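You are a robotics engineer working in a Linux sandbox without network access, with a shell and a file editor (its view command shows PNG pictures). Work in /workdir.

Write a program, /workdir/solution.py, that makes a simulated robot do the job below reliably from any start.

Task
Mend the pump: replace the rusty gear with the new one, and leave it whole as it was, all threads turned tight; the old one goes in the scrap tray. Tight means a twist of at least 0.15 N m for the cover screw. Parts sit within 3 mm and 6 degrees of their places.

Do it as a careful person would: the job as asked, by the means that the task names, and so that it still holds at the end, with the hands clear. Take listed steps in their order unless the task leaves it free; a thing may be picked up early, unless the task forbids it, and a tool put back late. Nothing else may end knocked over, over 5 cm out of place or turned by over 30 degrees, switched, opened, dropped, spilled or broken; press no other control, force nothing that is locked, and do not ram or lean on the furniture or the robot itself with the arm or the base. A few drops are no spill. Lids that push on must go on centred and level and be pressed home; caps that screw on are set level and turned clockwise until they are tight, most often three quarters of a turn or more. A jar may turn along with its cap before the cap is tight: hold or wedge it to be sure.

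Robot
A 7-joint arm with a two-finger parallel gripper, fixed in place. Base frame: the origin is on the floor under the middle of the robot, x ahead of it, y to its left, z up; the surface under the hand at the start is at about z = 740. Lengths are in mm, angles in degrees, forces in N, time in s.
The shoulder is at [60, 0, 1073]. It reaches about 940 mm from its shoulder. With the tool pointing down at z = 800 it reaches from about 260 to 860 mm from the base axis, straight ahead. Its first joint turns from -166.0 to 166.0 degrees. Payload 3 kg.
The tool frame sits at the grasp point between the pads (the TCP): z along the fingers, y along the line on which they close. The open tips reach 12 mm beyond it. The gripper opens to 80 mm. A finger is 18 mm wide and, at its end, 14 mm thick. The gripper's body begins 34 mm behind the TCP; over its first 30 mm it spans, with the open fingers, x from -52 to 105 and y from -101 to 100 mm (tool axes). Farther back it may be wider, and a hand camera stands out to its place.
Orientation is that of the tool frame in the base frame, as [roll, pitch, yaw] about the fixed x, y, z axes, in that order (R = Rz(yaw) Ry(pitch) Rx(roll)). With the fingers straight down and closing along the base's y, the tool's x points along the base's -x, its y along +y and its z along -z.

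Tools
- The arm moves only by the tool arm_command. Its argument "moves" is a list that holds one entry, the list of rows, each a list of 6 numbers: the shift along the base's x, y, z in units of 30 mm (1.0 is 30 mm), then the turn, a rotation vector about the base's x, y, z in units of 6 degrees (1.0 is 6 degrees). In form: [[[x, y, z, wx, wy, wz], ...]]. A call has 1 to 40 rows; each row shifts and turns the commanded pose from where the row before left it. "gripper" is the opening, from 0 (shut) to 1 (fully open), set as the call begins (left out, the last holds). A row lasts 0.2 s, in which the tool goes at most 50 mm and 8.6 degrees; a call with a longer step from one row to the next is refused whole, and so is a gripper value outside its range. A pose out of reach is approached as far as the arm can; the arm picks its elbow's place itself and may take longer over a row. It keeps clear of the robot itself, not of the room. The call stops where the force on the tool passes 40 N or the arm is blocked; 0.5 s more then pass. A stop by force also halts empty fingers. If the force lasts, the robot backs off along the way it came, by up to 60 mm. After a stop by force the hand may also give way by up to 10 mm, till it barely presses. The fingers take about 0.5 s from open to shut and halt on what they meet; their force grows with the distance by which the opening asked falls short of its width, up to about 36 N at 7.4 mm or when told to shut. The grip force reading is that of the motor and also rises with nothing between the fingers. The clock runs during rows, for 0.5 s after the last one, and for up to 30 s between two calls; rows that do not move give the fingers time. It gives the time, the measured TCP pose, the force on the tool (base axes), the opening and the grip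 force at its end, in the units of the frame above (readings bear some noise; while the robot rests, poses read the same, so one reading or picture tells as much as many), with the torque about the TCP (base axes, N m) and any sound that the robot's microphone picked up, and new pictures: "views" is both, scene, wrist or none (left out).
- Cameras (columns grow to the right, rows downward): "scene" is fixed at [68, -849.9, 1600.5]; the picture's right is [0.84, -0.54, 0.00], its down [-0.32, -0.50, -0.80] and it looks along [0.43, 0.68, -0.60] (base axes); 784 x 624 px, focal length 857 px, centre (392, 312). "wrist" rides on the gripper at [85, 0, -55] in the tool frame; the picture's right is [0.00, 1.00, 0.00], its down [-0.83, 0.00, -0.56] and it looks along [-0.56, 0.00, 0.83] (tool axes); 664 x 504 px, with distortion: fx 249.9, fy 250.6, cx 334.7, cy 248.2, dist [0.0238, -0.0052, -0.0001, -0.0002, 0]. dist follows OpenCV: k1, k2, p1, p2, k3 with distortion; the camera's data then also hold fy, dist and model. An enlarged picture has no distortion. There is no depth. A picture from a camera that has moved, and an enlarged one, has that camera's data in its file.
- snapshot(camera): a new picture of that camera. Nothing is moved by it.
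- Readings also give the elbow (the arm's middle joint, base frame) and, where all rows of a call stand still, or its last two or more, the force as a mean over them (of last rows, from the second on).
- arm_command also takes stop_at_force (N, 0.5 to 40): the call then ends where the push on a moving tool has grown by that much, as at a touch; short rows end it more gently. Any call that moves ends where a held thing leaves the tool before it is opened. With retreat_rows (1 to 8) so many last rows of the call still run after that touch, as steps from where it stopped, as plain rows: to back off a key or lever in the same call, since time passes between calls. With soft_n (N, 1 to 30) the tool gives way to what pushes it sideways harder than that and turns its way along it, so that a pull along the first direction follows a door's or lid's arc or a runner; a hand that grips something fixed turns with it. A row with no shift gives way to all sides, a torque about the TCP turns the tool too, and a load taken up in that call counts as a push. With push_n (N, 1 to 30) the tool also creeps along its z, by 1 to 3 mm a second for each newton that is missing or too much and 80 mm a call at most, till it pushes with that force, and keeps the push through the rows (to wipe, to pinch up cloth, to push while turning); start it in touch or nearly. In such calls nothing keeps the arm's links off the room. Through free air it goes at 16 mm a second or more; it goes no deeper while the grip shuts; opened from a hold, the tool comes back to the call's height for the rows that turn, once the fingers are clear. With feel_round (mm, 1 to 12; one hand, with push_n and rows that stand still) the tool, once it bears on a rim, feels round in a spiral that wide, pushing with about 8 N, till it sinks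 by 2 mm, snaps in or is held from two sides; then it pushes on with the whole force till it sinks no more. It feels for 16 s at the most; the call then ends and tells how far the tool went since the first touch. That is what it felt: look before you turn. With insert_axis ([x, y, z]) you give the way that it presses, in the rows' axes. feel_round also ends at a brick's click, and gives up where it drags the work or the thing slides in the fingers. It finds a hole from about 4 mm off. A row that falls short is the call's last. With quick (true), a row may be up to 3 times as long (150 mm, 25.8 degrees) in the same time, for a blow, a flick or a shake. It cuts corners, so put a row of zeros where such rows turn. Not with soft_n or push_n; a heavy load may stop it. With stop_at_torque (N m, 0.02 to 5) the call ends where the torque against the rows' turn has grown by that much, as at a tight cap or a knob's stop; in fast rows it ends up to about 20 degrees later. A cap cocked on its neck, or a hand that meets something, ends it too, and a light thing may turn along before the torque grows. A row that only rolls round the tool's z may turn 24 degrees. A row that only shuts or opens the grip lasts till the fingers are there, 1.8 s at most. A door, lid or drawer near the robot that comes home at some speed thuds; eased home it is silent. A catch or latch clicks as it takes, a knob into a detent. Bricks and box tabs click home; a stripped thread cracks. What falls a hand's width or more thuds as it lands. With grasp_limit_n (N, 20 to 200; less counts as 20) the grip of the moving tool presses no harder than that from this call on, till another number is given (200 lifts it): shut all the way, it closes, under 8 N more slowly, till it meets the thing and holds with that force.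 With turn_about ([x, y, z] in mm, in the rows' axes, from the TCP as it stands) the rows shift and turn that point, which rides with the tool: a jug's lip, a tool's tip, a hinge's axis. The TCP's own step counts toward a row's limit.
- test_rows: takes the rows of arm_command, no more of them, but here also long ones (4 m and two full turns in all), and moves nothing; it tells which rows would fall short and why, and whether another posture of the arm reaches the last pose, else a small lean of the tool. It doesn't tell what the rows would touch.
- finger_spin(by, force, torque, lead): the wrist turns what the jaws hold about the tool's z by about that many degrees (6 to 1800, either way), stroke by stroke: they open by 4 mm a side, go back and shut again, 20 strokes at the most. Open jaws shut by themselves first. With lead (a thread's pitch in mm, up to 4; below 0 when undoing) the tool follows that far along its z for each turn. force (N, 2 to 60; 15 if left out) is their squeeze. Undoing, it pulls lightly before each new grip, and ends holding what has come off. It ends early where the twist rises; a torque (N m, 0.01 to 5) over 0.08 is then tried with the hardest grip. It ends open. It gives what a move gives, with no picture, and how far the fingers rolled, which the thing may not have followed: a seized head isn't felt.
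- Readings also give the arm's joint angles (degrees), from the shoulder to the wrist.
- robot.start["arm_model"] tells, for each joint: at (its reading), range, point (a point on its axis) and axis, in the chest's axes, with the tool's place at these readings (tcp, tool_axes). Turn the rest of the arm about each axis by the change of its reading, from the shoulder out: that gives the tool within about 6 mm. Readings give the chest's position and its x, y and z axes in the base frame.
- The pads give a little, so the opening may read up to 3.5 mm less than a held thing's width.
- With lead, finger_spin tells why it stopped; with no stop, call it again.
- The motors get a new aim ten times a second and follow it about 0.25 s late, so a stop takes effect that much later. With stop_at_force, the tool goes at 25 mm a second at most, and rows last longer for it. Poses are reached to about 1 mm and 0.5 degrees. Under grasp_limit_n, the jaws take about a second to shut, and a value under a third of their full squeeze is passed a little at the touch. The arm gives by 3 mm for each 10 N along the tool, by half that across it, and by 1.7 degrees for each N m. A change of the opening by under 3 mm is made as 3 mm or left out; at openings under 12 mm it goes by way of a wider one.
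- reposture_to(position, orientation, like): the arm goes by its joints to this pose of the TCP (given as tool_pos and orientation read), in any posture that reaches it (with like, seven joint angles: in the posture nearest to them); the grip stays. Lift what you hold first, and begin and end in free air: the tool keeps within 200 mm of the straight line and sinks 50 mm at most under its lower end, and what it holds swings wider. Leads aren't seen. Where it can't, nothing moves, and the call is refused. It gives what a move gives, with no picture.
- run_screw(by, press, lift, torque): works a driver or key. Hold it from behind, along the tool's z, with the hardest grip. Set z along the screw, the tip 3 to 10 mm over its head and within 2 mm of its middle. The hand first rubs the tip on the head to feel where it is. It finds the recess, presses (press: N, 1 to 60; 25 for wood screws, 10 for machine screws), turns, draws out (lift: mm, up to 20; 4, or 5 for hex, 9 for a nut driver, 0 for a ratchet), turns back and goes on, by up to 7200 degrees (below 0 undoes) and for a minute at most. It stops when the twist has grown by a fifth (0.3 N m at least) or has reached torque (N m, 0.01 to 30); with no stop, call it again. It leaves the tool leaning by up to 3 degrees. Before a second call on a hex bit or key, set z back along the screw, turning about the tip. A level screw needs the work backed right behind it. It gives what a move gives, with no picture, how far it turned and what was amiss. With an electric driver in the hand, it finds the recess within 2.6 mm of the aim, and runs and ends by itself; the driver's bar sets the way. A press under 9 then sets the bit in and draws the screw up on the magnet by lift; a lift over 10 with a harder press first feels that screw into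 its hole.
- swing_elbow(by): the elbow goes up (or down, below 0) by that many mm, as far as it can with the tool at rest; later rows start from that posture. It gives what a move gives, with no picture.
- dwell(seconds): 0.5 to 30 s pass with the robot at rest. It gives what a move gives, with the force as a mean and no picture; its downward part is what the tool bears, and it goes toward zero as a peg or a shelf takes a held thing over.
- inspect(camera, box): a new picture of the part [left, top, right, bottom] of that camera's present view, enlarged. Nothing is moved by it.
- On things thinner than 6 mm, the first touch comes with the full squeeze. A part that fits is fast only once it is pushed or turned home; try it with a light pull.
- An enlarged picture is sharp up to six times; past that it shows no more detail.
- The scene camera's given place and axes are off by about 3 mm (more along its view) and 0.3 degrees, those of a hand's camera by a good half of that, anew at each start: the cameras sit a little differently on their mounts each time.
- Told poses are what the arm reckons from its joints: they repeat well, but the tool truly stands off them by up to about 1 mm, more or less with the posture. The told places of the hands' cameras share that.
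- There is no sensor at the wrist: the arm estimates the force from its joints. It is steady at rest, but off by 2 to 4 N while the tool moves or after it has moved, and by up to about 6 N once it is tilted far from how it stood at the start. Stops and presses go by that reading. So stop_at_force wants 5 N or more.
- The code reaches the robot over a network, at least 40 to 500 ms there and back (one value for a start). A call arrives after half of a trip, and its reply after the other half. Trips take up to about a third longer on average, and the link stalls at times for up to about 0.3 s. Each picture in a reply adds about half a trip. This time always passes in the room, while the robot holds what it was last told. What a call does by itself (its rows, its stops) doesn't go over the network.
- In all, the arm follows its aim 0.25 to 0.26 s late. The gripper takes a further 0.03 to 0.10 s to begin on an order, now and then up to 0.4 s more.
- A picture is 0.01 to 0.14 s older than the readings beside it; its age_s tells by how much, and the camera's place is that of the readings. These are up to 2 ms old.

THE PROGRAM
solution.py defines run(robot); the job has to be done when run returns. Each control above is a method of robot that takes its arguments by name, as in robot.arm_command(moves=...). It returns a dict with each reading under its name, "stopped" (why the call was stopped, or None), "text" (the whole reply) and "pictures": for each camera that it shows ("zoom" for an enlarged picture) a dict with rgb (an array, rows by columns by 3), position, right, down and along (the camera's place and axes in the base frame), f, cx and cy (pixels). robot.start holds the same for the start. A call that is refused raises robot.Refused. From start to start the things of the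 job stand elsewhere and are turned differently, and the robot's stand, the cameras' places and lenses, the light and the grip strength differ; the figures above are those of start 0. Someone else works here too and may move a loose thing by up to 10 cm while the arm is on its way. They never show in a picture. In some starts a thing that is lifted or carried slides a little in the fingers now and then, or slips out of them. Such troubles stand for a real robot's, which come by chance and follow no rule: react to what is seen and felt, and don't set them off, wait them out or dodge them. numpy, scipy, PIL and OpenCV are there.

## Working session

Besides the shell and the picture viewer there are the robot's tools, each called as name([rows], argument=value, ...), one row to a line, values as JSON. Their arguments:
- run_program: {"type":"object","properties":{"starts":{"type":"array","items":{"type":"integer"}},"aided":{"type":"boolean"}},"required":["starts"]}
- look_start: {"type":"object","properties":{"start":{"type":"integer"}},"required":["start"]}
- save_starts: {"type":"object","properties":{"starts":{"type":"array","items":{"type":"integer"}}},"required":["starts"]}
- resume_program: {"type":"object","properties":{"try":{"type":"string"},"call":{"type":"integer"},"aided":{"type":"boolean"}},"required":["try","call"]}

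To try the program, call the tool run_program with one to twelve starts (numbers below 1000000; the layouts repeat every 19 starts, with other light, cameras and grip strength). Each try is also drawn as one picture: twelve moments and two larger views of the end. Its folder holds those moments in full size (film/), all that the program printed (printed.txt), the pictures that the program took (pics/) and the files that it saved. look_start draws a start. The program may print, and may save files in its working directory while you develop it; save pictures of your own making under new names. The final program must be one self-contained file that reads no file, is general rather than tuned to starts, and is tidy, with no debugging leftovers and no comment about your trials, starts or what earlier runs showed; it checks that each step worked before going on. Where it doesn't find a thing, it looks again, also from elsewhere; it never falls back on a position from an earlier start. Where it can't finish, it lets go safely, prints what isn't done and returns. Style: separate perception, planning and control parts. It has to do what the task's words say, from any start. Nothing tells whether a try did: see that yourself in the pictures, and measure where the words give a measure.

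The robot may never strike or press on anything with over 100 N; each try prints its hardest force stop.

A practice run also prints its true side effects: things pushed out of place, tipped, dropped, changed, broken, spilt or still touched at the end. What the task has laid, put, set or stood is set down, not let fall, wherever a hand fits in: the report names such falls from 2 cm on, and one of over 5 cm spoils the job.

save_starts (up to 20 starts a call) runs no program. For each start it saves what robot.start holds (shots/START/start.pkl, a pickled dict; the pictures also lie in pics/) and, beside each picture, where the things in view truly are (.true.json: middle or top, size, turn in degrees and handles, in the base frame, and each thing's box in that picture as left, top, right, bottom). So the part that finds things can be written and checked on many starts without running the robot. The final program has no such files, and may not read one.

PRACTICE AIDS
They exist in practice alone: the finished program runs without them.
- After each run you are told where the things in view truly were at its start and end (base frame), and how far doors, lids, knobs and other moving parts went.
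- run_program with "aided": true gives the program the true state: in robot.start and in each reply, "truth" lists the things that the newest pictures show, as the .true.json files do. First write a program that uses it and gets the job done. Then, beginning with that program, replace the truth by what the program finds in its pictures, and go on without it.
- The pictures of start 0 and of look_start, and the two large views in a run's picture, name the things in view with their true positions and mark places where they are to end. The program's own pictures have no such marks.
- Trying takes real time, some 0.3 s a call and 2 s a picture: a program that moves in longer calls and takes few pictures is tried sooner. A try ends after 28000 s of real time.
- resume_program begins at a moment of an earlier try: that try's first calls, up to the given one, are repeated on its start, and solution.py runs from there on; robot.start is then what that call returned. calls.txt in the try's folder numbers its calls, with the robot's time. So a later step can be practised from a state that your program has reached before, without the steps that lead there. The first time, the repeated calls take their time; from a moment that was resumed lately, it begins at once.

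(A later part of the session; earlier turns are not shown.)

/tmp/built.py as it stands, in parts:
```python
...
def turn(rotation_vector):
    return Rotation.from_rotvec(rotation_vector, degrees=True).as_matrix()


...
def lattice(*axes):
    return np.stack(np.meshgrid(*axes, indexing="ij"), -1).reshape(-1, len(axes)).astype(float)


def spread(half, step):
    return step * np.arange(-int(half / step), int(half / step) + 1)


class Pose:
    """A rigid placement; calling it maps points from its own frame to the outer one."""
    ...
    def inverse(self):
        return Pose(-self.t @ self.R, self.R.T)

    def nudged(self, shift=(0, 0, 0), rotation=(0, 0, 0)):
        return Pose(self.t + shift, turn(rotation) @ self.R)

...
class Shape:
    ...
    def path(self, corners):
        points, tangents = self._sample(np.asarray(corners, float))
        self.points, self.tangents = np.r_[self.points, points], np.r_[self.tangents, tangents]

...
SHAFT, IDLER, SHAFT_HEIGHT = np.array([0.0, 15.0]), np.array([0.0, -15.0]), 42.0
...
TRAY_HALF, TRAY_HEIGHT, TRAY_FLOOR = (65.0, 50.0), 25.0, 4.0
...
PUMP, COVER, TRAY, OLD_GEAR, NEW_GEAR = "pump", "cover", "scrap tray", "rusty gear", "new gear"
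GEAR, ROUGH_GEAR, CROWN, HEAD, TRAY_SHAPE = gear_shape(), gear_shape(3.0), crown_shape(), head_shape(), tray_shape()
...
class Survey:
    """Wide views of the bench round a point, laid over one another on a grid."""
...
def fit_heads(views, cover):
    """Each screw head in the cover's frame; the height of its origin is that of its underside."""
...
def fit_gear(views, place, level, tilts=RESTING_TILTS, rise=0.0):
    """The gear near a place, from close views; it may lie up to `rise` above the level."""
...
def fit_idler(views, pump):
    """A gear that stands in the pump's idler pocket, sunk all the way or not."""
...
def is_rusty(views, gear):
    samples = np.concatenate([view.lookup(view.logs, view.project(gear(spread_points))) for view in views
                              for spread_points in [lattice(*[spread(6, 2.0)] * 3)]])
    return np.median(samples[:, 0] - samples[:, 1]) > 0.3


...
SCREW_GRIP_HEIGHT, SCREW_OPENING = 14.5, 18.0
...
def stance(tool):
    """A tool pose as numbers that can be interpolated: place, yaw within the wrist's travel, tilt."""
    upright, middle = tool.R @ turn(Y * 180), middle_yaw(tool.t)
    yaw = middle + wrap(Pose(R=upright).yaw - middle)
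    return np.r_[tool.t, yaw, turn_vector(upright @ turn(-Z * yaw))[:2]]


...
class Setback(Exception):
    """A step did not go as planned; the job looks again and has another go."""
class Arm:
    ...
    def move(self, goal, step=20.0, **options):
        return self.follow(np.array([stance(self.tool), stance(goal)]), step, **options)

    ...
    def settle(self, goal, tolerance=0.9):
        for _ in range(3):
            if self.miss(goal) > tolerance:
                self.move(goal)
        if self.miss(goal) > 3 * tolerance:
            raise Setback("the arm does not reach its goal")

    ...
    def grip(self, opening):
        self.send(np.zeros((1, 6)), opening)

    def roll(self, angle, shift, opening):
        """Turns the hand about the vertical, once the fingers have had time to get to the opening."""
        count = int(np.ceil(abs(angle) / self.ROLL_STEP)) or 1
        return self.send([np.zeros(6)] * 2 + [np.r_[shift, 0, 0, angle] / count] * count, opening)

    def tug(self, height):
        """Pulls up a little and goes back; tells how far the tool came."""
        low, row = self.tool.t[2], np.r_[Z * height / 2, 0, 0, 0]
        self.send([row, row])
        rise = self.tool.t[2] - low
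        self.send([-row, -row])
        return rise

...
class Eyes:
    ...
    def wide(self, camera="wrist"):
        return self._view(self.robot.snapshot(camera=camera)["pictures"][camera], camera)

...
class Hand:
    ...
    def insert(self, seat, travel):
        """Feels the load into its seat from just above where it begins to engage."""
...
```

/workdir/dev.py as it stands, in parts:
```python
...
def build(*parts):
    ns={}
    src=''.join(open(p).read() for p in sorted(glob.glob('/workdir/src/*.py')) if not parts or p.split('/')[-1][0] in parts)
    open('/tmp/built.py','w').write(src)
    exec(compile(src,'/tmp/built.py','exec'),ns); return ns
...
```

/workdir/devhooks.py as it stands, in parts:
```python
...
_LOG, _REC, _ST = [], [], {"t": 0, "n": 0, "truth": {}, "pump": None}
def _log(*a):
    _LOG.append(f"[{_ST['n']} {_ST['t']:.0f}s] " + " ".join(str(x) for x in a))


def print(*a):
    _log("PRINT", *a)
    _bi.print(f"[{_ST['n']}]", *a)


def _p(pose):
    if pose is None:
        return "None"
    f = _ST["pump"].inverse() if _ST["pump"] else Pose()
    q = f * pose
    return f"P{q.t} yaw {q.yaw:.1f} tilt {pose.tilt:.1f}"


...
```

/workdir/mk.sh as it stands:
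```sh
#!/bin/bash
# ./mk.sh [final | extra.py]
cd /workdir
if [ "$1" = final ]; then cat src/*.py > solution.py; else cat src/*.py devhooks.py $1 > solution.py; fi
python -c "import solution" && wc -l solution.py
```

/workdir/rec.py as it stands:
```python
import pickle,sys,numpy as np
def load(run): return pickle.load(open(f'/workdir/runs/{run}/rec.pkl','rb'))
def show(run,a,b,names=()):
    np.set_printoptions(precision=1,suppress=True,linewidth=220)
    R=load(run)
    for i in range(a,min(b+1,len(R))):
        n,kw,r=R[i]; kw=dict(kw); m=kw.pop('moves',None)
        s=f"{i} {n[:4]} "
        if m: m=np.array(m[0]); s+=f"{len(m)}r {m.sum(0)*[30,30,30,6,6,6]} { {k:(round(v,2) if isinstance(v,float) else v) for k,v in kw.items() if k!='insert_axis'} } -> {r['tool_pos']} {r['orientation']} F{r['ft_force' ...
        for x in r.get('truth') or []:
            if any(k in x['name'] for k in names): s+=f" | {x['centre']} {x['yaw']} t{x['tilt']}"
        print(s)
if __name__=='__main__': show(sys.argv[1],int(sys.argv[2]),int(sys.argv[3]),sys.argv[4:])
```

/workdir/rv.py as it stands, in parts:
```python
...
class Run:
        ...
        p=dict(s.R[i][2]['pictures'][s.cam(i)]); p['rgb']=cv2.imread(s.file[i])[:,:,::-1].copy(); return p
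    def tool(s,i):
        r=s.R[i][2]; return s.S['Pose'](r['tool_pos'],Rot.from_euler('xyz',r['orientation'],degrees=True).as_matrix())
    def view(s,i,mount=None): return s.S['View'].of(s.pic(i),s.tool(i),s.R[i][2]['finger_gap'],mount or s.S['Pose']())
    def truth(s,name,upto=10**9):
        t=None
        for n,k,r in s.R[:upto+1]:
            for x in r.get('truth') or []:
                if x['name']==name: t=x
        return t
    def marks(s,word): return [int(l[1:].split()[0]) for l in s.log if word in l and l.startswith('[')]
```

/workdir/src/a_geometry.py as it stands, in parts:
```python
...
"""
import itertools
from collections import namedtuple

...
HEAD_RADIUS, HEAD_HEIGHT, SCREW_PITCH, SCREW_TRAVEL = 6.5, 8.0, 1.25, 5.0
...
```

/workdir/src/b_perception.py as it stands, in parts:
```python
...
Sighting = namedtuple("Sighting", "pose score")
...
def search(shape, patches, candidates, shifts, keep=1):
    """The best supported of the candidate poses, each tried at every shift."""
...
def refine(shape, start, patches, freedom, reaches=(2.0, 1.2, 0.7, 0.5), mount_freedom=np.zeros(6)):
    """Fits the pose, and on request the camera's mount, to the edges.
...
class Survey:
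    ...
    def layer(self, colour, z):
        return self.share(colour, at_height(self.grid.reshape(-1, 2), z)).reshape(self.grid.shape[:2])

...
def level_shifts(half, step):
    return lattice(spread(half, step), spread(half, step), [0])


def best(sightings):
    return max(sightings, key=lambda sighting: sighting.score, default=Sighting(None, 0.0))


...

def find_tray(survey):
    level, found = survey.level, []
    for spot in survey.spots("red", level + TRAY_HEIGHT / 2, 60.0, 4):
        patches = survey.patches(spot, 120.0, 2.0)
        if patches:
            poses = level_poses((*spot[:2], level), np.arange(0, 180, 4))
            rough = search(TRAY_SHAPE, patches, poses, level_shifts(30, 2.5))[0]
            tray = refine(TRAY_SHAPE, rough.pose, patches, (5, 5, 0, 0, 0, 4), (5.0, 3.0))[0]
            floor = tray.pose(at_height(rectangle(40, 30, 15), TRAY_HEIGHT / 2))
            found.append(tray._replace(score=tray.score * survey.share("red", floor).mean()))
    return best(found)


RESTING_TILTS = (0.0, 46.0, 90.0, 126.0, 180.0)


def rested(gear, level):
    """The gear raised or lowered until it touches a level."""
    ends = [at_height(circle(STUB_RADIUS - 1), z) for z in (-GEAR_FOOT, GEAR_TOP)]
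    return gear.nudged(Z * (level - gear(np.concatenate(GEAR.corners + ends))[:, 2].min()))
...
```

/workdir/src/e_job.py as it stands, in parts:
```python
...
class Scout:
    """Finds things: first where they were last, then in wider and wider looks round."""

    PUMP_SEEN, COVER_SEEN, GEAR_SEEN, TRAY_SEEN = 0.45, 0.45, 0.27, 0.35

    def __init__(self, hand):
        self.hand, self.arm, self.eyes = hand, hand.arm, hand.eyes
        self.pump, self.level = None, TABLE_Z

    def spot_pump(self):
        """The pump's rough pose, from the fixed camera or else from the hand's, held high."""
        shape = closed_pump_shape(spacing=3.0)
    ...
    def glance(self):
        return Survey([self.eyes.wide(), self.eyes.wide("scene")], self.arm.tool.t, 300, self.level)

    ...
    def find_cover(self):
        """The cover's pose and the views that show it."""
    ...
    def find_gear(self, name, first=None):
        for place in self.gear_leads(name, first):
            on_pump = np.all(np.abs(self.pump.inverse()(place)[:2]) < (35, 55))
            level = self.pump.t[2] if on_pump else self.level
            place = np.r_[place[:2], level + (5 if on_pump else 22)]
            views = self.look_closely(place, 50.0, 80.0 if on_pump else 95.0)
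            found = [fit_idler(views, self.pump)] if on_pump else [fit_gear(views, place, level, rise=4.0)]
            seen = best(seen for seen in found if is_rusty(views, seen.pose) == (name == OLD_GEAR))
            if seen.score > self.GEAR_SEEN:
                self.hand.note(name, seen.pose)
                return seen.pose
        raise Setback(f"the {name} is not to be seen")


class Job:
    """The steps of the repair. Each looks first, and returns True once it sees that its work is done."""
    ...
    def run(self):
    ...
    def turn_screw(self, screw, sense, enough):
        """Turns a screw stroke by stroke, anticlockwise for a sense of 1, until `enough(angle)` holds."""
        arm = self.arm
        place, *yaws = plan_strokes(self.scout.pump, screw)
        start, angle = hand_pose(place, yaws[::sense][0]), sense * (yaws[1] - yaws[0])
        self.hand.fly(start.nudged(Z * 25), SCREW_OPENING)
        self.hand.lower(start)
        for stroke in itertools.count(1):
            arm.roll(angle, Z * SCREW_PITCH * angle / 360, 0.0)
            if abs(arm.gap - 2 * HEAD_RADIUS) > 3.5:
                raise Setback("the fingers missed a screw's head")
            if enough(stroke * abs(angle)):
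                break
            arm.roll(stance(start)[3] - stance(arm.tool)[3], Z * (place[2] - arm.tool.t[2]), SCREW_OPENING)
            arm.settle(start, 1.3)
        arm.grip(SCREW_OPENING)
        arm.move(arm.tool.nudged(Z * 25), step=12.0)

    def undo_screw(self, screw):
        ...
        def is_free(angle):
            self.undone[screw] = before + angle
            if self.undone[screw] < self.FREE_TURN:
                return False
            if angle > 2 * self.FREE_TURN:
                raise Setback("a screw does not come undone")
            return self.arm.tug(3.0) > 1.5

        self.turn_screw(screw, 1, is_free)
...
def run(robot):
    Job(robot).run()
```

View /tmp/m.png

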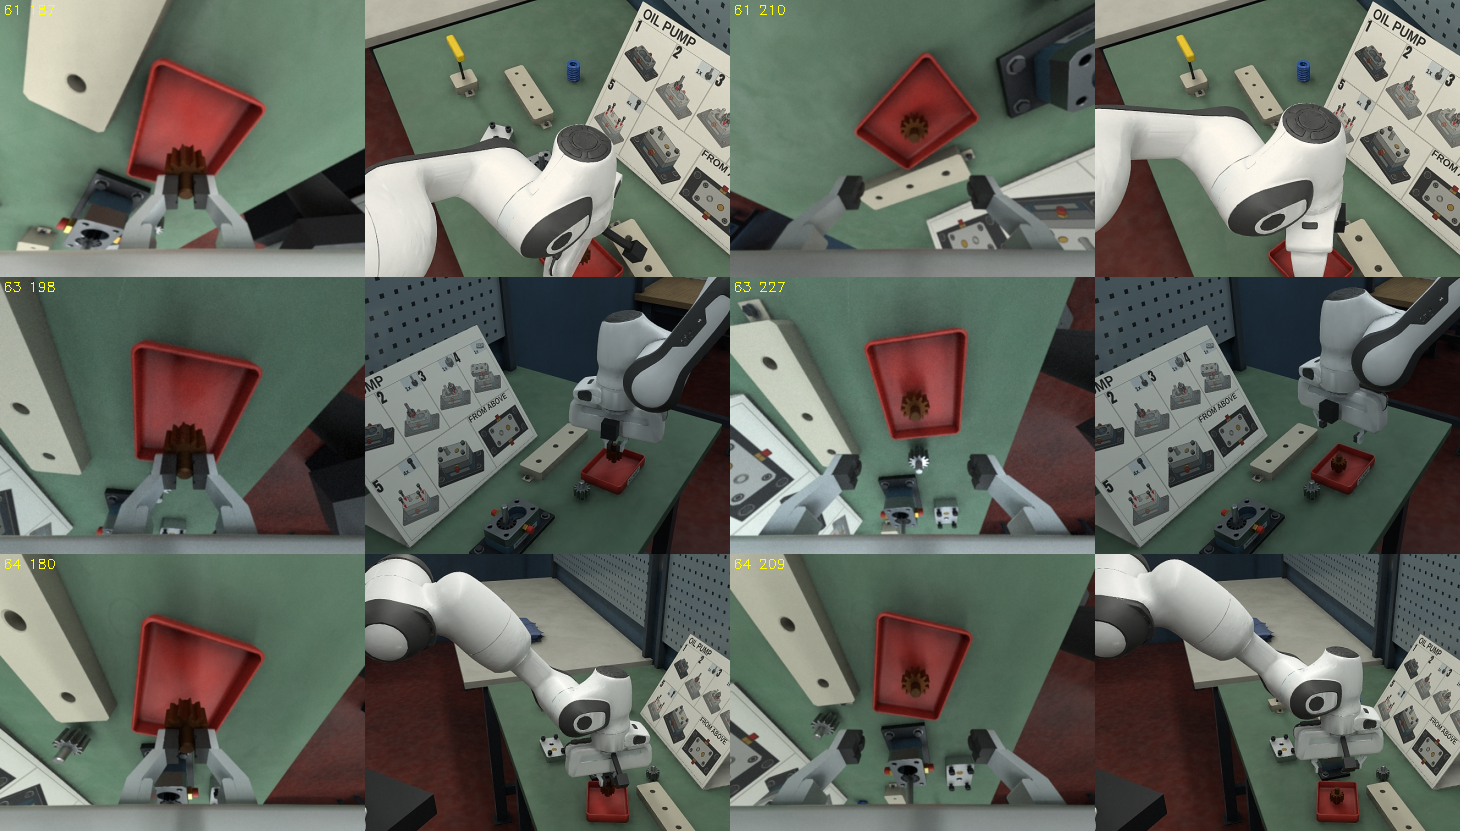

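```bash
cd /workdir && for r in runs/021_*; do echo "$r $(grep fit_held $r/log.txt | sed 's/.*fit_held//; s/moved//; s/turned//' | tr -s ' ' | tr '\n' '|')"; done; grep -h "stop:" runs/021_*/log.txt | sed 's/.*stop: stopped in row [0-9]*: //' | cut -c1-50 | sort | uniq -c; grep -c "moved \[0. 0. 0.\]" runs/007_*/printed.txt;  grep "^moved" runs/007_*/printed.txt | grep -v "\[0. 0. 0.\]"
```

```text
runs/021_start58  0.75 [ 0.7 0.3 -0.7] [-0.2 0. -0.2] | 0.38 [ 0.6 -0.1 -0.7] [ 0.1 -1.6 0.6] | 0.29 [ 2.2 -0. -0.8] [-0.2 1.9 0.2] | 0.69 [ 0.5 0.2 -0.3] [0.1 0.5 0. ] |
runs/021_start59  0.76 [-0.1 0.5 -0.3] [-0.2 0.1 -0.2] | 0.40 [ 0.5 0.3 -1. ] [-0.2 -0.8 0.5] | 0.35 [ 0.3 0.4 -0.2] [-0. 1.2 0.4] | 0.70 [-0.1 0. -0.7] [-0.5 0.2 0. ] |
runs/021_start60  0.64 [-0.5 -0.6 0. ] [-0. -0.4 -0.1] | 0.40 [-0.4 -0.4 -1.1] [-0.1 -1.3 1. ] | 0.23 [ 0.9 -0.9 -0.3] [-0.1 1.2 -0.6] | 0.70 [ 0.4 -0.8 0.2] [-0.3 -0. 0.2] |
runs/021_start61  0.69 [0.3 0.5 0.2] [-0.3 -0.1 -0.1] | 0.39 [ 0.4 -0.5 -0.7] [-0. -0.9 -0.3] | 0.27 [-1.4 -0.5 0.4] [ 0.1 -1.9 0.4] | 0.63 [-0.6 -0. 0.5] [ 0. -0.2 -0.4] |
runs/021_start62  0.72 [ 0.5 -0.4 -0.5] [0.4 0.1 0.3] | 0.37 [ 0.9 -0.4 -0.9] [-0.2 -0.3 0.6] | 0.30 [-0.1 -0.4 -0.3] [0.2 0.6 0.5] | 0.64 [ 0.5 -0.5 -0.4] [-0.3 0.3 0.8] |
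runs/021_start63  0.54 [-0.6 -0.5 -0.2] [ 0. -0.9 0.1] | 0.41 [-0.9 1. -0.6] [-0.3 -1.4 0.2] | 0.15 [ 0.3 -0.4 -0.6] [-0. 0.9 -0.9] | 0.57 [-0.2 -0.8 0. ] [-0.1 -0. -0.2] |
runs/021_start64  0.73 [ 0.1 0.7 -0.2] [-0.1 0.3 -0.2] | 0.35 [ 0.3 -0.8 0.1] [ 0.3 -0.5 0.4] | 0.32 [-1. 0.9 -0.2] [-0.2 -1.6 -1.3] | 0.71 [ 0.3 0.9 -0.5] [ 0.5 0.4 -0.1] |
runs/021_start65  0.75 [ 0.6 -0.3 -0.3] [-0.4 0.1 -0.3] | 0.42 [ 0.6 0.1 -1.4] [ 0.1 -1.2 0.3] | 0.38 [ 0.6 -0.1 0.2] [-0.1 0.7 -2. ] | 0.69 [ 0.4 -0.4 -0.5] [0.1 0.2 0.1] |
runs/021_start66  0.74 [ 0.8 0.6 -0.5] [-0.2 0.4 -0.3] | 0.42 [ 0.4 0.7 -1.3] [-0.2 -1.6 -0.4] | 0.23 [ 0.4 0.4 -1.3] [-0.1 0.2 -0.8] | 0.61 [ 0.2 0.5 -0.6] [-0.4 0.3 -0.2] |
runs/021_start67  0.73 [-0.5 0.3 0.5] [-0.2 -0.5 -0. ] | 0.42 [-0.2 0.9 -0.6] [-0. -1.1 0.3] | 0.27 [ 0.5 0.6 -0.2] [-0.2 1.6 -0.4] | 0.68 [-0.1 -0.2 -0.3] [-0.2 -0.1 -0.3] |
runs/021_start68  0.67 [ 0. 0.6 -0.1] [ 0.2 -0.1 0. ] | 0.38 [-0.6 1.1 0.4] [-0.1 -0.5 0. ] | 0.26 [-0.2 0.6 0.3] [-0. 0.6 1. ] | 0.59 [-0. 0.9 -0.2] [ 0.3 0. -0.4] |
runs/021_start69  0.69 [ 0.3 0.3 -0.4] [-0.1 0. -0.3] | 0.37 [ 0.7 0.4 -1. ] [-0.1 -1.6 -0.2] | 0.26 [-0.4 0.3 -0. ] [-0.1 -1.3 1.7] | 0.62 [ 0.4 0.8 -0.4] [-0.3 0.5 0. ] |
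     13 it sank and bears again, or is held from two sides
     25 the force on the tool changed by as much as was as
      5 the force on the tool passed its limit at 40 N (th
runs/007_start19/printed.txt:6
runs/007_start20/printed.txt:6
runs/007_start21/printed.txt:6
runs/007_start22/printed.txt:2
runs/007_start23/printed.txt:4
runs/007_start24/printed.txt:1
runs/007_start25/printed.txt:6
runs/007_start26/printed.txt:6
runs/007_start27/printed.txt:2
runs/007_start28/printed.txt:6
runs/007_start29/printed.txt:6
runs/007_start30/printed.txt:4
runs/007_start24/printed.txt:moved [66. 15. -7.]
```

```bash
cd /workdir && export OMP_NUM_THREADS=1 OPENBLAS_NUM_THREADS=1 && python - <<'E'
import re
p='src/b_perception.py'; s=open(p).read()
a=s.index('def find_tray(survey):'); b=s.index('RESTING_TILTS =')
s=s[:a]+'''def find_tray(survey):
    """The tray; its score tells how much redder it is than what lies round it."""
    red = survey.layer("red", survey.level + TRAY_HEIGHT) * survey.on_bench
    steps, found = spread(108, survey.CELL), []
    for yaw in range(0, 180, 5):
        beyond = (np.abs(lattice(steps, steps) @ turn(Z * yaw)[:2, :2]) - TRAY_HALF).max(1).reshape(len(steps), -1)
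        inner, outer = (-20 < beyond) & (beyond < 0), (0 < beyond) & (beyond < 15)
        contrast = cv2.filter2D(red, -1, inner / inner.sum() - outer / outer.sum(), borderType=cv2.BORDER_CONSTANT)
        place = survey.grid.reshape(-1, 2)[contrast.argmax()]
        found.append(Sighting(Pose((*place, survey.level), turn(Z * yaw)), contrast.max()))
    tray = best(found)
    patches = survey.patches(tray.pose.t, 120.0, 1.5)
    if not patches:
        return tray
    start = search(TRAY_SHAPE, patches, [tray.pose.nudged(rotation=Z * yaw) for yaw in spread(6, 2.0)], level_shifts(8, 2.0))
    return tray._replace(pose=refine(TRAY_SHAPE, start[0].pose, patches, (4, 4, 0, 0, 0, 3), (4.0, 2.5))[0].pose)


'''+s[b:]
open(p,'w').write(s)
E
cat > /tmp/t4.py <<'E'
import sys; sys.path.insert(0,'/workdir')
import dev, rv, numpy as np, time
np.set_printoptions(precision=1,suppress=True)
S=dev.build()
for st in range(58,70):
    r=rv.Run(f'021_start{st}',S)
    T=r.truth('pump scrap'); out=[]
    m=r.marks('find_tray')
    for i in m:
        if i==m[0]:
            ids=[j for j in r.idx if j<=15 and r.cam(j)=='wrist'][-4:]+[[j for j in r.idx if j<=15 and r.cam(j)=='scene'][-1]]; c=r.tool(ids[0]).t; half=460
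        elif r.R[i-2][0]=='arm_command' and r.R[i-3][0]=='snapshot' and r.R[i-5][0]=='snapshot': continue
        else: ids=[i-1]; c=r.tool(i).t; half=300
        t=time.time()
        f=S['find_tray'](S['Survey']([r.view(j) for j in ids],c,half,740.3))
        out.append(f"{f.score:.2f} {f.pose.t[:2]-T['top'][:2]} {S['wrap'](f.pose.yaw-T['yaw'],180):.0f}")
    print(st,' | '.join(out), f'{time.time()-t:.1f}s')
E
python /tmp/t4.py
```

```text
Traceback (most recent call last):
  File "/tmp/t4.py", line 11, in <module>
    ids=[j for j in r.idx if j<=15 and r.cam(j)=='wrist'][-4:]+[[j for j in r.idx if j<=15 and r.cam(j)=='scene'][-1]]; c=r.tool(ids[0]).t; half=460
                                                                                                                          ~~~~~~^^^^^^^^
  File "/workdir/rv.py", line 16, in tool
    r=s.R[i][2]; return s.S['Pose'](r['tool_pos'],Rot.from_euler('xyz',r['orientation'],degrees=True).as_matrix())
                                    ~^^^^^^^^^^^^
KeyError: 'tool_pos'
```

```bash
cd /workdir && export OMP_NUM_THREADS=1 OPENBLAS_NUM_THREADS=1 && python - <<'E'
s=open('rv.py').read()
s=s.replace("""        r=s.R[i][2]; return s.S['Pose']""","""        r=s.reply(i); return s.S['Pose']""").replace("s.R[i][2]['finger_gap']","s.reply(i)['finger_gap']")
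s=s.replace("    def tool(s,i):","""    def reply(s,i):
        while 'tool_pos' not in s.R[i][2]: i-=1
        return s.R[i][2]
    def tool(s,i):""")
open('rv.py','w').write(s)
E
python /tmp/t4.py
```

```text
58 0.67 [ 4.4 -3.7] 0 | 0.68 [-0.7 -2. ] -0 | 0.84 [-0.5  2.4] 0 0.1s
59 0.78 [ 0.2 -0.8] 2 | 0.72 [ 0.7 -0.9] -4 | 0.85 [-0.1 -0.5] -0 0.2s
60 0.72 [0.4 2.1] 1 | 0.71 [ 3.9 -2.1] 0 | 0.80 [-3.3  1.6] -0 0.2s
61 0.78 [-1.9  2.2] 1 | 0.65 [-1. -2.] 0 | 0.86 [-0.1  1. ] -0 0.2s
62 0.73 [ 0.8 -0.5] -1 | 0.67 [-2.8  5.1] -3 | 0.71 [-5.1  4. ] -0 | 0.80 [-1.9  3.7] 1 0.2s
63 0.67 [ 4.3 -5. ] 0 | 0.67 [ 3.1 -1.1] 0 | 0.75 [-0.5  2.4] 0 | 0.62 [-0.   1.5] -0 | 0.85 [ 2.  -0.4] -0 0.2s
64 0.77 [-1.6 -0.5] 0 | 0.61 [-4.6 -0.8] 1 | 0.57 [-1.6 -7.4] 1 | 0.62 [-1.3 -0.5] 1 | 0.84 [-3.4 -2.9] 1 0.1s
65 0.75 [ 2.  -3.5] -0 | 0.65 [ 3.4 -2. ] -0 | 0.89 [-1.7 -2.1] -0 0.2s
66 0.70 [ 2.7 -1. ] 0 | 0.69 [-1.1  0.2] 0 | 0.84 [-0.9 -0.6] 0 0.1s
67 0.72 [ 4.9 -1.8] 0 | 0.63 [ 7.  -2.1] -0 | 0.80 [-1.4 -4.8] -0 0.1s
68 0.65 [-0.2 -0.8] -1 | 0.59 [-0.5 -0.1] -0 | 0.81 [-3.1 -1.3] -0 0.1s
69 0.74 [2.1 0. ] 1 | 0.61 [ 0.6 -3.7] 0 | 0.79 [-1.5 -1.7] -0 0.2s
```

```bash
cd /workdir && export OMP_NUM_THREADS=1 OPENBLAS_NUM_THREADS=1 && python - <<'E'
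p='src/e_job.py'; s=open(p).read()
a=s.index('        for stroke in itertools.count(1):'); b=s.index('        arm.grip(SCREW_OPENING)\n        arm.move(arm.tool.nudged(Z * 25)')
s=s[:a]+'''        turned = 0.0
        for _ in range(int(2.5 * self.FREE_TURN / abs(angle))):
            if arm.roll(angle, Z * SCREW_PITCH * angle / 360, 0.0):
                if abs(arm.gap - 2 * HEAD_RADIUS) > 3.5:
                    raise Setback("the fingers missed a screw's head")
                turned += abs(angle)
                if enough(turned):
                    break
            arm.roll(stance(start)[3] - stance(arm.tool)[3], Z * (place[2] - arm.tool.t[2]), SCREW_OPENING)
            arm.settle(start, 1.3)
        else:
            raise Setback("a screw does not turn as it should")
'''+s[b:]
s=s.replace('''            if self.undone[screw] < self.FREE_TURN:
                return False
            if angle > 2 * self.FREE_TURN:
                raise Setback("a screw does not come undone")
            return self.arm.tug(3.0) > 1.5
''','''            return self.undone[screw] >= self.FREE_TURN and self.arm.tug(3.0) > 1.5
''')
s=s.replace('Survey([self.eyes.wide(), self.eyes.wide("scene")], self.arm.tool.t, 300, self.level)','Survey([self.eyes.wide()], self.arm.tool.t, 300, self.level)')
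s=s.replace("0.45, 0.45, 0.27, 0.35","0.45, 0.45, 0.27, 0.45")
open(p,'w').write(s)
p='src/a_geometry.py'; s=open(p).read()
s=s.replace("import itertools\n","")
open(p,'w').write(s)
E
./mk.sh; sed -n 1,14p runs/007_start24/printed.txt | cut -c1-200; python - <<'E'
import rec, collections, re
c=collections.Counter()
for st in range(58,70):
    for n,k,r in rec.load(f'021_start{st}'):
        for l in r.get('text','').split('\n'):
            key=re.sub(r'[-\d.]+','#',l)[:60]
            c[key]+=1
for k,v in c.most_common():
    if v<400: print(v,k)
print(r.keys())
E
```

```text
1575 solution.py
moved [0. 0. 0.]
moved [66. 15. -7.]
grip 11.4 gf 24.0 gap 0.0 ([6.0, -2.0, -30.0], -43.0, 90)  []
lift 13.0 gf 24.0 gap 0.0 ([-3.0, 7.0, -123.0], 137.0, 90)  []
 carry 16.1 gf 23.7 gap 0.0 ([280.0, 112.0, -123.0], 137.0, 90)  []
lost 17.9 gf 24.0 gap 0.0 ([280.0, 112.0, -123.0], 137.0, 90)  []
{'name': 'new gear', 'centre': [639.0, 543.0, 757.0], 'size': [35.0, 35.0, 48.0], 'yaw': 137.0, 'tilt': 90, 'foot_top_z': [735.0, 780.0]}
295 mean force: [#, #, #]
230 taken
25 stopped in row #: the force on the tool changed by as much a
24 the tool went since the first touch: [#, #, #]
13 stopped in row #: it sank and bears again, or is held from t
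5 stopped in row #: the force on the tool passed its limit at 
dict_keys(['stopped', 'text', 'time_s', 'tool_pos', 'orientation', 'ft_force', 'wrist_torque', 'finger_gap', 'grasp_force', 'joint angles', 'elbow', "joints allow a turn about the tool's z of", 'chest position', 'chest axes', 'truth', 'pictures'])
```

run_program(starts=[19,22,24,30], aided=true)

```text
start 19: the program ran to its end; ended at 939 s after 405 calls; force stops 1, the hardest at 40 N; side effects: none; picture: runs/022_start19/film.png
truly, at the start (base frame, mm): drive gear middle [608.0, 65.0, 795.0], turned -90.0 degrees; new gear middle [559.0, -94.0, 764.0], turned 97.0 degrees; pump cover middle [608.0, 50.0, 800.0], turned -90.0 degrees; cover screw middle [589.0, 89.0, 801.0], turned -90.0 degrees; cover screw middle [627.0, 89.0, 801.0], turned -90.0 degrees; cover screw middle [589.0, 11.0, 801.0], turned -90.0 degrees; cover screw middle [627.0, 11.0, 801.0], turned -90.0 degrees; pump scrap top [538.0, -220.0, 744.0], turned -90.0 degrees; scrap tray middle [538.0, -220.0, 752.0], turned -90.0 degrees
truly, at the end (base frame, mm): drive gear middle [608.0, 65.0, 795.0], turned -91.0 degrees; pump cover middle [608.0, 50.0, 800.0], turned -90.0 degrees; cover screw middle [589.0, 89.0, 801.0], turned 17.0 degrees; cover screw middle [627.0, 89.0, 801.0], turned -5.0 degrees; cover screw middle [589.0, 11.0, 801.0], turned -45.0 degrees; cover screw middle [627.0, 11.0, 801.0], turned -47.0 degrees; rusty gear middle [539.0, -220.0, 768.0], turned -77.0 degrees; pump scrap top [538.0, -220.0, 744.0], turned -90.0 degrees; scrap tray middle [538.0, -220.0, 752.0], turned -90.0 degrees; leaflet middle [945.0, -8.0, 873.0], turned -93.0 degrees; yellow hex key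 middle [558.0, 410.0, 805.0], turned -90.0 degrees; die spring middle [803.0, 310.0, 765.0], turned -84.0 degrees
[405] The pump is mended.

start 22: the program ran to its end; ended at 1047 s after 402 calls; force stops 0; side effects: none; picture: runs/022_start22/film.png
truly, at the start (base frame, mm): drive gear middle [419.0, 441.0, 795.0], turned -45.0 degrees; new gear middle [539.0, 429.0, 764.0], turned 62.0 degrees; pump cover middle [430.0, 430.0, 800.0], turned -45.0 degrees; cover screw middle [389.0, 444.0, 801.0], turned -45.0 degrees; cover screw middle [416.0, 471.0, 801.0], turned -45.0 degrees; cover screw middle [444.0, 389.0, 801.0], turned -45.0 degrees; cover screw middle [471.0, 416.0, 801.0], turned -45.0 degrees; pump scrap top [529.0, 280.0, 744.0], turned -133.0 degrees; scrap tray middle [529.0, 280.0, 752.0], turned -133.0 degrees; leaflet middle [632.0, 548.0, 873.0], turned -46.0 degrees
truly, at the end (base frame, mm): drive gear middle [419.0, 441.0, 795.0], turned -46.0 degrees; pump cover middle [430.0, 430.0, 800.0], turned -45.0 degrees; cover screw middle [389.0, 444.0, 801.0], turned 64.0 degrees; cover screw middle [416.0, 471.0, 801.0], turned 60.0 degrees; cover screw middle [444.0, 389.0, 801.0], turned -36.0 degrees; cover screw middle [471.0, 416.0, 801.0], turned -8.0 degrees; rusty gear middle [527.0, 277.0, 768.0], turned -31.0 degrees; pump scrap top [529.0, 280.0, 744.0], turned -133.0 degrees; leaflet middle [632.0, 548.0, 873.0], turned -46.0 degrees; scrap tray middle [529.0, 280.0, 752.0], turned -133.0 degrees; yellow hex key middle [140.0, 649.0, 805.0], turned -45.0 degrees; die spring middle [384.0, 752.0, 765.0], turned -39.0 degrees
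[402] The pump is mended.

start 24: the program ran to its end; ended at 1042 s after 416 calls; force stops 1, the hardest at 40 N; side effects: none; picture: runs/022_start24/film.png
truly, at the start (base frame, mm): drive gear middle [419.0, 511.0, 795.0], turned -45.0 degrees; new gear middle [576.0, 521.0, 764.0], turned 9.0 degrees; pump cover middle [430.0, 501.0, 800.0], turned -45.0 degrees; cover screw middle [389.0, 515.0, 801.0], turned -45.0 degrees; cover screw middle [416.0, 542.0, 801.0], turned -45.0 degrees; cover screw middle [444.0, 460.0, 801.0], turned -45.0 degrees; cover screw middle [471.0, 486.0, 801.0], turned -45.0 degrees; pump scrap top [533.0, 355.0, 744.0], turned -134.0 degrees; scrap tray middle [533.0, 355.0, 752.0], turned -134.0 degrees
truly, at the end (base frame, mm): drive gear middle [419.0, 511.0, 795.0], turned -45.0 degrees; pump cover middle [430.0, 500.0, 800.0], turned -45.0 degrees; cover screw middle [389.0, 515.0, 801.0], turned 53.0 degrees; cover screw middle [416.0, 542.0, 801.0], turned 35.0 degrees; cover screw middle [444.0, 460.0, 801.0], turned -126.0 degrees; cover screw middle [471.0, 486.0, 801.0], turned -57.0 degrees; rusty gear middle [534.0, 354.0, 768.0], turned -30.0 degrees; pump scrap top [533.0, 355.0, 744.0], turned -134.0 degrees; scrap tray middle [533.0, 355.0, 752.0], turned -134.0 degrees; leaflet middle [729.0, 649.0, 873.0], turned -57.0 degrees
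[416] The pump is mended.

start 30: the program ran to its end; ended at 1027 s after 414 calls; force stops 0; side effects: none; picture: runs/022_start30/film.png
truly, at the start (base frame, mm): drive gear middle [278.0, 582.0, 795.0], turned -45.0 degrees; new gear middle [351.0, 655.0, 764.0], turned -37.0 degrees; pump cover middle [289.0, 571.0, 800.0], turned -45.0 degrees; cover screw middle [247.0, 585.0, 801.0], turned -45.0 degrees; cover screw middle [274.0, 612.0, 801.0], turned -45.0 degrees; cover screw middle [303.0, 530.0, 801.0], turned -45.0 degrees; cover screw middle [330.0, 557.0, 801.0], turned -45.0 degrees; pump scrap top [386.0, 410.0, 744.0], turned 176.0 degrees; scrap tray middle [386.0, 410.0, 752.0], turned 176.0 degrees
truly, at the end (base frame, mm): drive gear middle [278.0, 582.0, 795.0], turned -44.0 degrees; pump cover middle [289.0, 571.0, 800.0], turned -45.0 degrees; cover screw middle [247.0, 585.0, 801.0], turned 18.0 degrees; cover screw middle [274.0, 612.0, 801.0], turned 45.0 degrees; cover screw middle [303.0, 530.0, 801.0], turned -35.0 degrees; cover screw middle [330.0, 557.0, 801.0], turned -136.0 degrees; rusty gear middle [386.0, 412.0, 768.0], turned -31.0 degrees; pump scrap top [386.0, 410.0, 744.0], turned 176.0 degrees; scrap tray middle [386.0, 410.0, 752.0], turned 176.0 degrees; leaflet middle [581.0, 700.0, 873.0], turned -39.0 degrees; yellow hex key middle [-1.0, 791.0, 805.0], turned -45.0 degrees; die spring middle [243.0, 893.0, 765.0], turned -39.0 degrees
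[414] The pump is mended.
```

```bash
cd /workdir && for r in runs/022_*; do echo "$r $(grep fit_held $r/log.txt | sed 's/.*fit_held//; s/moved//; s/turned//' | tr -s ' ' | tr '\n' '|')"; grep "limit at\|PRINT\|tug" $r/log.txt | cut -c1-100 | tr '\n' '|'; echo; done; for s in 19 22 30; do head -40 runs/007_start$s/printed.txt | cut -c1-70 | tr '\n' '|' | cut -c1-900; echo; done; sed -n '/^def run/,$p' runs/007_start22/solution.py
```

```text
runs/022_start19  0.70 [-0. 0.4 0.1] [0.2 0. 0. ] | 0.40 [ 0.3 1.1 -1. ] [-0. -1.2 -0.8] | 0.30 [-0.1 -0.3 -0.9] [-0.2 0.6 -0.3] | 0.68 [ 0.6 0.5 -0.4] [ 0.4 0.1 -0.2] |
[58 126s] tug 2.2 |[92 203s] tug 2.4 |[107 252s] tug 2.1 |[116 272s]   stop: stopped in row 1: the force on the tool passed its limit at 40 N (the readings ar|[148 332s] tug 3.3 |[405 939s] PRINT The pump is mended.|
runs/022_start22  0.68 [-0.5 0.4 -0.2] [-0.1 -0.8 -0.2] | 0.40 [ 0.4 0.9 -0.8] [ 0.1 -1. 0.6] | 0.22 [-3.2 0.5 0.6] [ 0.2 3.5 -1.2] | 0.58 [ 0.3 0.1 -0.3] [ 0. 0.1 -0.1] |
[57 142s] tug 2.1 |[91 232s] tug 2.4 |[107 286s] tug 2.5 |[142 370s] tug 3.4 |[402 1047s] PRINT The pump is mended.|
runs/022_start24  0.73 [-0.4 -0.6 -0.2] [ 0.2 -0.2 0.3] | 0.39 [ 0.3 -0.7 -1. ] [-0.2 -1.1 0.3] | 0.28 [ 0.2 -0.6 -0.2] [ 0.1 -0.9 -0.7] | 0.73 [ 0.3 -0.6 -0.6] [-0.1 0.1 0.3] |
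[58 141s] tug 0.0 |[62 152s] tug 2.9 |[97 237s]   stop: stopped in row 2: the force on the tool passed its limit at 40 N (the readings are|[97 237s] tug 3.3 |[116 292s] tug 3.7 |[152 376s] tug 2.9 |[416 1042s] PRINT The pump is mended.|
runs/022_start30  0.69 [ 0.5 -0.5 -0.6] [-0.1 0.1 -0. ] | 0.39 [ 0.4 -0.7 -0.5] [-0.2 -0.9 0.4] | 0.30 [ 0.8 -0.7 -0.1] [0.1 1.7 0.7] | 0.61 [0.2 0.1 0.1] [-0.2 0.1 0.1] |
[59 140s] tug 3.7 |[92 219s] tug 2.7 |[110 274s] tug 0.1 |[114 285s] tug 3.0 |[150 368s] tug 2.8 |[414 1027s] PRINT The pump is mended.|
moved [0. 0. 0.]|moved [0. 0. 0.]|grip 4.9 gf 28.7 gap 11.5 ([0.0, 0.0, -22.0], 98.0, 0)  []|lift 6.3 gf 28.3 gap 11.5 ([0.0, 0.0, -22.0], 98.0, 0)  []| carry 8.1 gf 28.9 gap 11.5 ([0.0, 0.0, -23.0], 98.0, 0)  []| carry 10.1 gf 29.8 gap 11.5 ([0.0, -0.0, -22.0], 98.0, 0)  []| carry 12.5 gf 28.7 gap 11.5 ([0.0, 0.0, -22.0], 98.0, 0)  []| carry 15.1 gf 29.2 gap 11.5 ([0.0, 0.0, -22.0], 98.0, 0)  []|low 16.4 gf 29.2 gap 11.5 ([0.0, -0.0, -22.0], 98.0, 0)  []|set 18.0 gf 29.0 gap 11.5 ([0.0, 0.0, -22.0], 98.0, 0) stopped in row |left 20.0 gf 0.0 gap 32.5 ([0.0, 2.0, -86.0], 98.0, 0)  []|moved [0. 0. 0.]|moved [0. 0. 0.]|grip 24.1 gf 29.3 gap 11.5 ([0.0, -0.0, -22.0], 99.0, 0)  []|lift 25.5 gf 29.5 gap 11.5 ([0.0, 0.0, -23.0], 99.0, 0)  []| carry 27.3 gf 28.8 gap 11.5 ([0.0, 0.0, -22.0], 99.0, 0)  []| carry 29.3 gf 29.1 gap 11.5 ([0.0, 0.0, -22.0], 99.0, 0)  []| carry 31.7 gf 28.8 gap 11.5 ([

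moved [0. 0. 0.]|moved [0. 0. 0.]|grip 6.1 gf 30.7 gap 11.4 ([-0.0, -1.0, -22.0], 62.0, 0)  []|lift 7.6 gf 22.9 gap 0.0 ([0.0, 1.0, -94.0], 54.0, 0) stopped in row 4| carry 9.8 gf 22.4 gap 0.0 ([180.0, 70.0, -116.0], 54.0, 0)  []|lost 11.7 gf 22.3 gap 0.0 ([180.0, 70.0, -116.0], 54.0, 0)  []|{'name': 'new gear', 'centre': [539.0, 429.0, 764.0], 'size': [35.0, 3|

moved [0. 0. 0.]|moved [0. 0. 0.]|grip 6.6 gf 31.1 gap 11.5 ([-0.0, -0.0, -21.0], -37.0, 1)  []|lift 8.2 gf 31.5 gap 11.5 ([0.0, 0.0, -22.0], -37.0, 0)  []| carry 10.6 gf 31.3 gap 11.5 ([0.0, 0.0, -22.0], -37.0, 0)  []| carry 12.8 gf 31.4 gap 11.5 ([0.0, 0.0, -22.0], -37.0, 0)  []| carry 15.4 gf 30.9 gap 11.5 ([-0.0, -0.0, -22.0], -37.0, 0)  []| carry 16.8 gf 30.7 gap 11.5 ([0.0, 0.0, -21.0], -37.0, 0)  []|low 18.5 gf 31.1 gap 11.5 ([-0.0, 0.0, -22.0], -37.0, 0)  []|set 20.1 gf 30.9 gap 11.5 ([-0.0, -1.0, -21.0], -37.0, 0)  []|left 23.1 gf 0.0 gap 32.6 ([-0.0, 1.0, -85.0], -37.0, 0)  []|moved [0. 0. 0.]|moved [0. 0. 0.]|grip 28.0 gf 30.8 gap 11.5 ([1.0, 0.0, -22.0], -37.0, 0)  []|lift 29.4 gf 21.3 gap 0.0 ([1.0, 2.0, -93.0], -36.0, 2) stopped in row| carry 31.6 gf 21.6 gap 0.0 ([133.0, 156.0, -116.0], -36.0, 0)  []|lost 33.4 gf 21.7 gap 0.0 ([133.0, 156.0, -116.0], -36.0, 0)  []|{'name':

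def run(robot):
    a=Arm(robot)
    P,th=pumpframe(robot.start)
    def G(r):
        g=get(r,'new gear'); return g[0] if g else None
    def rel(tag,r):
        g=G(r)
        print(tag,r['time_s'],'gf',r['grasp_force'],'gap',r['finger_gap'],None if g is None else (np.round(np.array(g['centre'])-r['tool_pos'],0).tolist(),g['yaw'],g['tilt']),r['stopped'] or '',[l for l in r['text'].split('\n') if 'sound' in l or 'hear' in l])
    g0=np.array(G(robot.start)['centre'])
    for k in range(3):
        g=np.array(G(a.last)['centre'])
        r=a.go([g[0],g[1],870],down(th),gripper=0.4,views='wrist' if k==0 else 'none')
        g=np.array(G(r)['centre']); print('moved',g-g0)
        r=a.go([g[0],g[1],810]); g2=np.array(G(r)['centre']); print('moved',g2-g)
        if np.linalg.norm(g2-g)>2:
            g=g2; a.go([a.p[0],a.p[1],870]); a.go([g[0],g[1],870]); a.go([g[0],g[1],810])
        r=a.go([g[0],g[1],786],step=10)
        r=a.go(gripper=0); rel('grip',r)
        r=a.go([g[0],g[1],880],step=25); rel('lift',r)
        lost=False
        for q in (P(-100,0,880),P(0,-150,880),P(100,100,880),[g[0],g[1],880]):
            r=a.go(q,step=30); rel(' carry',r)
            if r['finger_gap']<5: lost=True; break
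        if lost:
            r=robot.dwell(seconds=1); rel('lost',r); print(G(r)); r=robot.snapshot(camera='wrist'); return
        d=np.array(G(r)['centre'])-r['tool_pos']
        r=a.go([g[0],g[1],764-d[2]+8],step=25); rel('low',r)
        r=a.go([g[0],g[1],764-d[2]-2],stop_at_force=6,step=3); rel('set',r)
        r=a.go(gripper=0.4); r=a.go([g[0],g[1],850]); rel('left',r)
        if G(r)['tilt']>5: return
        g0=np.array(G(r)['centre'])
```

```bash
cd /workdir && export OMP_NUM_THREADS=1 OPENBLAS_NUM_THREADS=1 && cat > exp/drop.py <<'E'


_PLAN = PLAN_HERE


def _where():
    f = _ST["pump"].inverse()
    out = []
    for x in _REC[-1][2].get("truth") or []:
        if x["name"] in ("new gear", "rusty gear", "pump cover") or x["name"] == "cover screw" and COVER in _PLAN:
            out.append(f"{x['name'].replace('cover screw', 's')} P{f(x['centre']).round()} t{x['tilt']}")
    return "; ".join(out)


def _DEV_RUN(robot):
    job = Job(robot); arm, hand = job.arm, job.hand
    rng = np.random.default_rng(int(robot.start["pictures"]["scene"]["rgb"].sum()) % 100000)
    left, state, send = dict(_PLAN), {"load": None, "to_go": 0}, arm.send

    def dropping(rows, opening=None, **options):
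        load = hand.load
        if not load or left.get(load.name, (0,))[0] <= 0 or "push_n" in options:
            state["load"] = load and load.name
            return send(rows, opening, **options)
        if state["load"] != load.name:
            state.update(load=load.name, to_go=rng.uniform(8, left[load.name][1]))
        rows = np.array(rows, float)
        way = np.cumsum(np.linalg.norm(rows[:, :3], axis=1))
        if way[-1] < state["to_go"]:
            state["to_go"] -= way[-1]
            return send(rows, opening, **options)
        k = int(np.searchsorted(way, state["to_go"])) + 1
        if not send(rows[:k], opening, **options):
            return False
        left[load.name] = (left[load.name][0] - 1, left[load.name][1])
        at = arm.tool * load.grip
        send(np.r_[rows[k:k + 1], np.zeros((2, 6))], arm.gap + 8)
        send(np.zeros((6, 6)), 0.0, views="both")
        _log("DROP", load.name, "from", _p(at), "gap", arm.gap, "->", _where())
        state["load"] = None
        return False
    arm.send = dropping

    def check():
        cover, views = job.scout.find_cover()
        fit_heads(views, cover)
        return True
    job.tighten_screws = check
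    job.run()
E
cat > mkdrop.sh <<'E'
#!/bin/bash
sed "s/PLAN_HERE/$1/" /workdir/exp/drop.py > /tmp/drop_exp.py; /workdir/mk.sh /tmp/drop_exp.py
E
chmod +x mkdrop.sh
python - <<'E'
p='src/e_job.py'; s=open(p).read()
old=s[s.index("            found = [fit_idler(views, self.pump)] if on_pump"):s.index("            if seen.score > self.GEAR_SEEN:")]
new='''            found = [fit_idler(views, self.pump)] if on_pump else []
            if best(found).score < self.IDLER_SEEN:
                found = [fit_gear(views, place, level, rise=4.0)]
            seen = best(seen for seen in found if is_rusty(views, seen.pose) == (name == OLD_GEAR)
                        and np.linalg.norm(seen.pose.t - self.pump((*SHAFT, 0))) > 20)
'''
s=s.replace(old,new)
s=s.replace("PUMP_SEEN, COVER_SEEN, GEAR_SEEN, TRAY_SEEN = 0.45, 0.45, 0.27, 0.45","PUMP_SEEN, COVER_SEEN, IDLER_SEEN, GEAR_SEEN, TRAY_SEEN = 0.45, 0.45, 0.45, 0.27, 0.45")
open(p,'w').write(s)
E
./mkdrop.sh "{OLD_GEAR: (1, 200), NEW_GEAR: (1, 260)}"
```

```text
1627 solution.py
```

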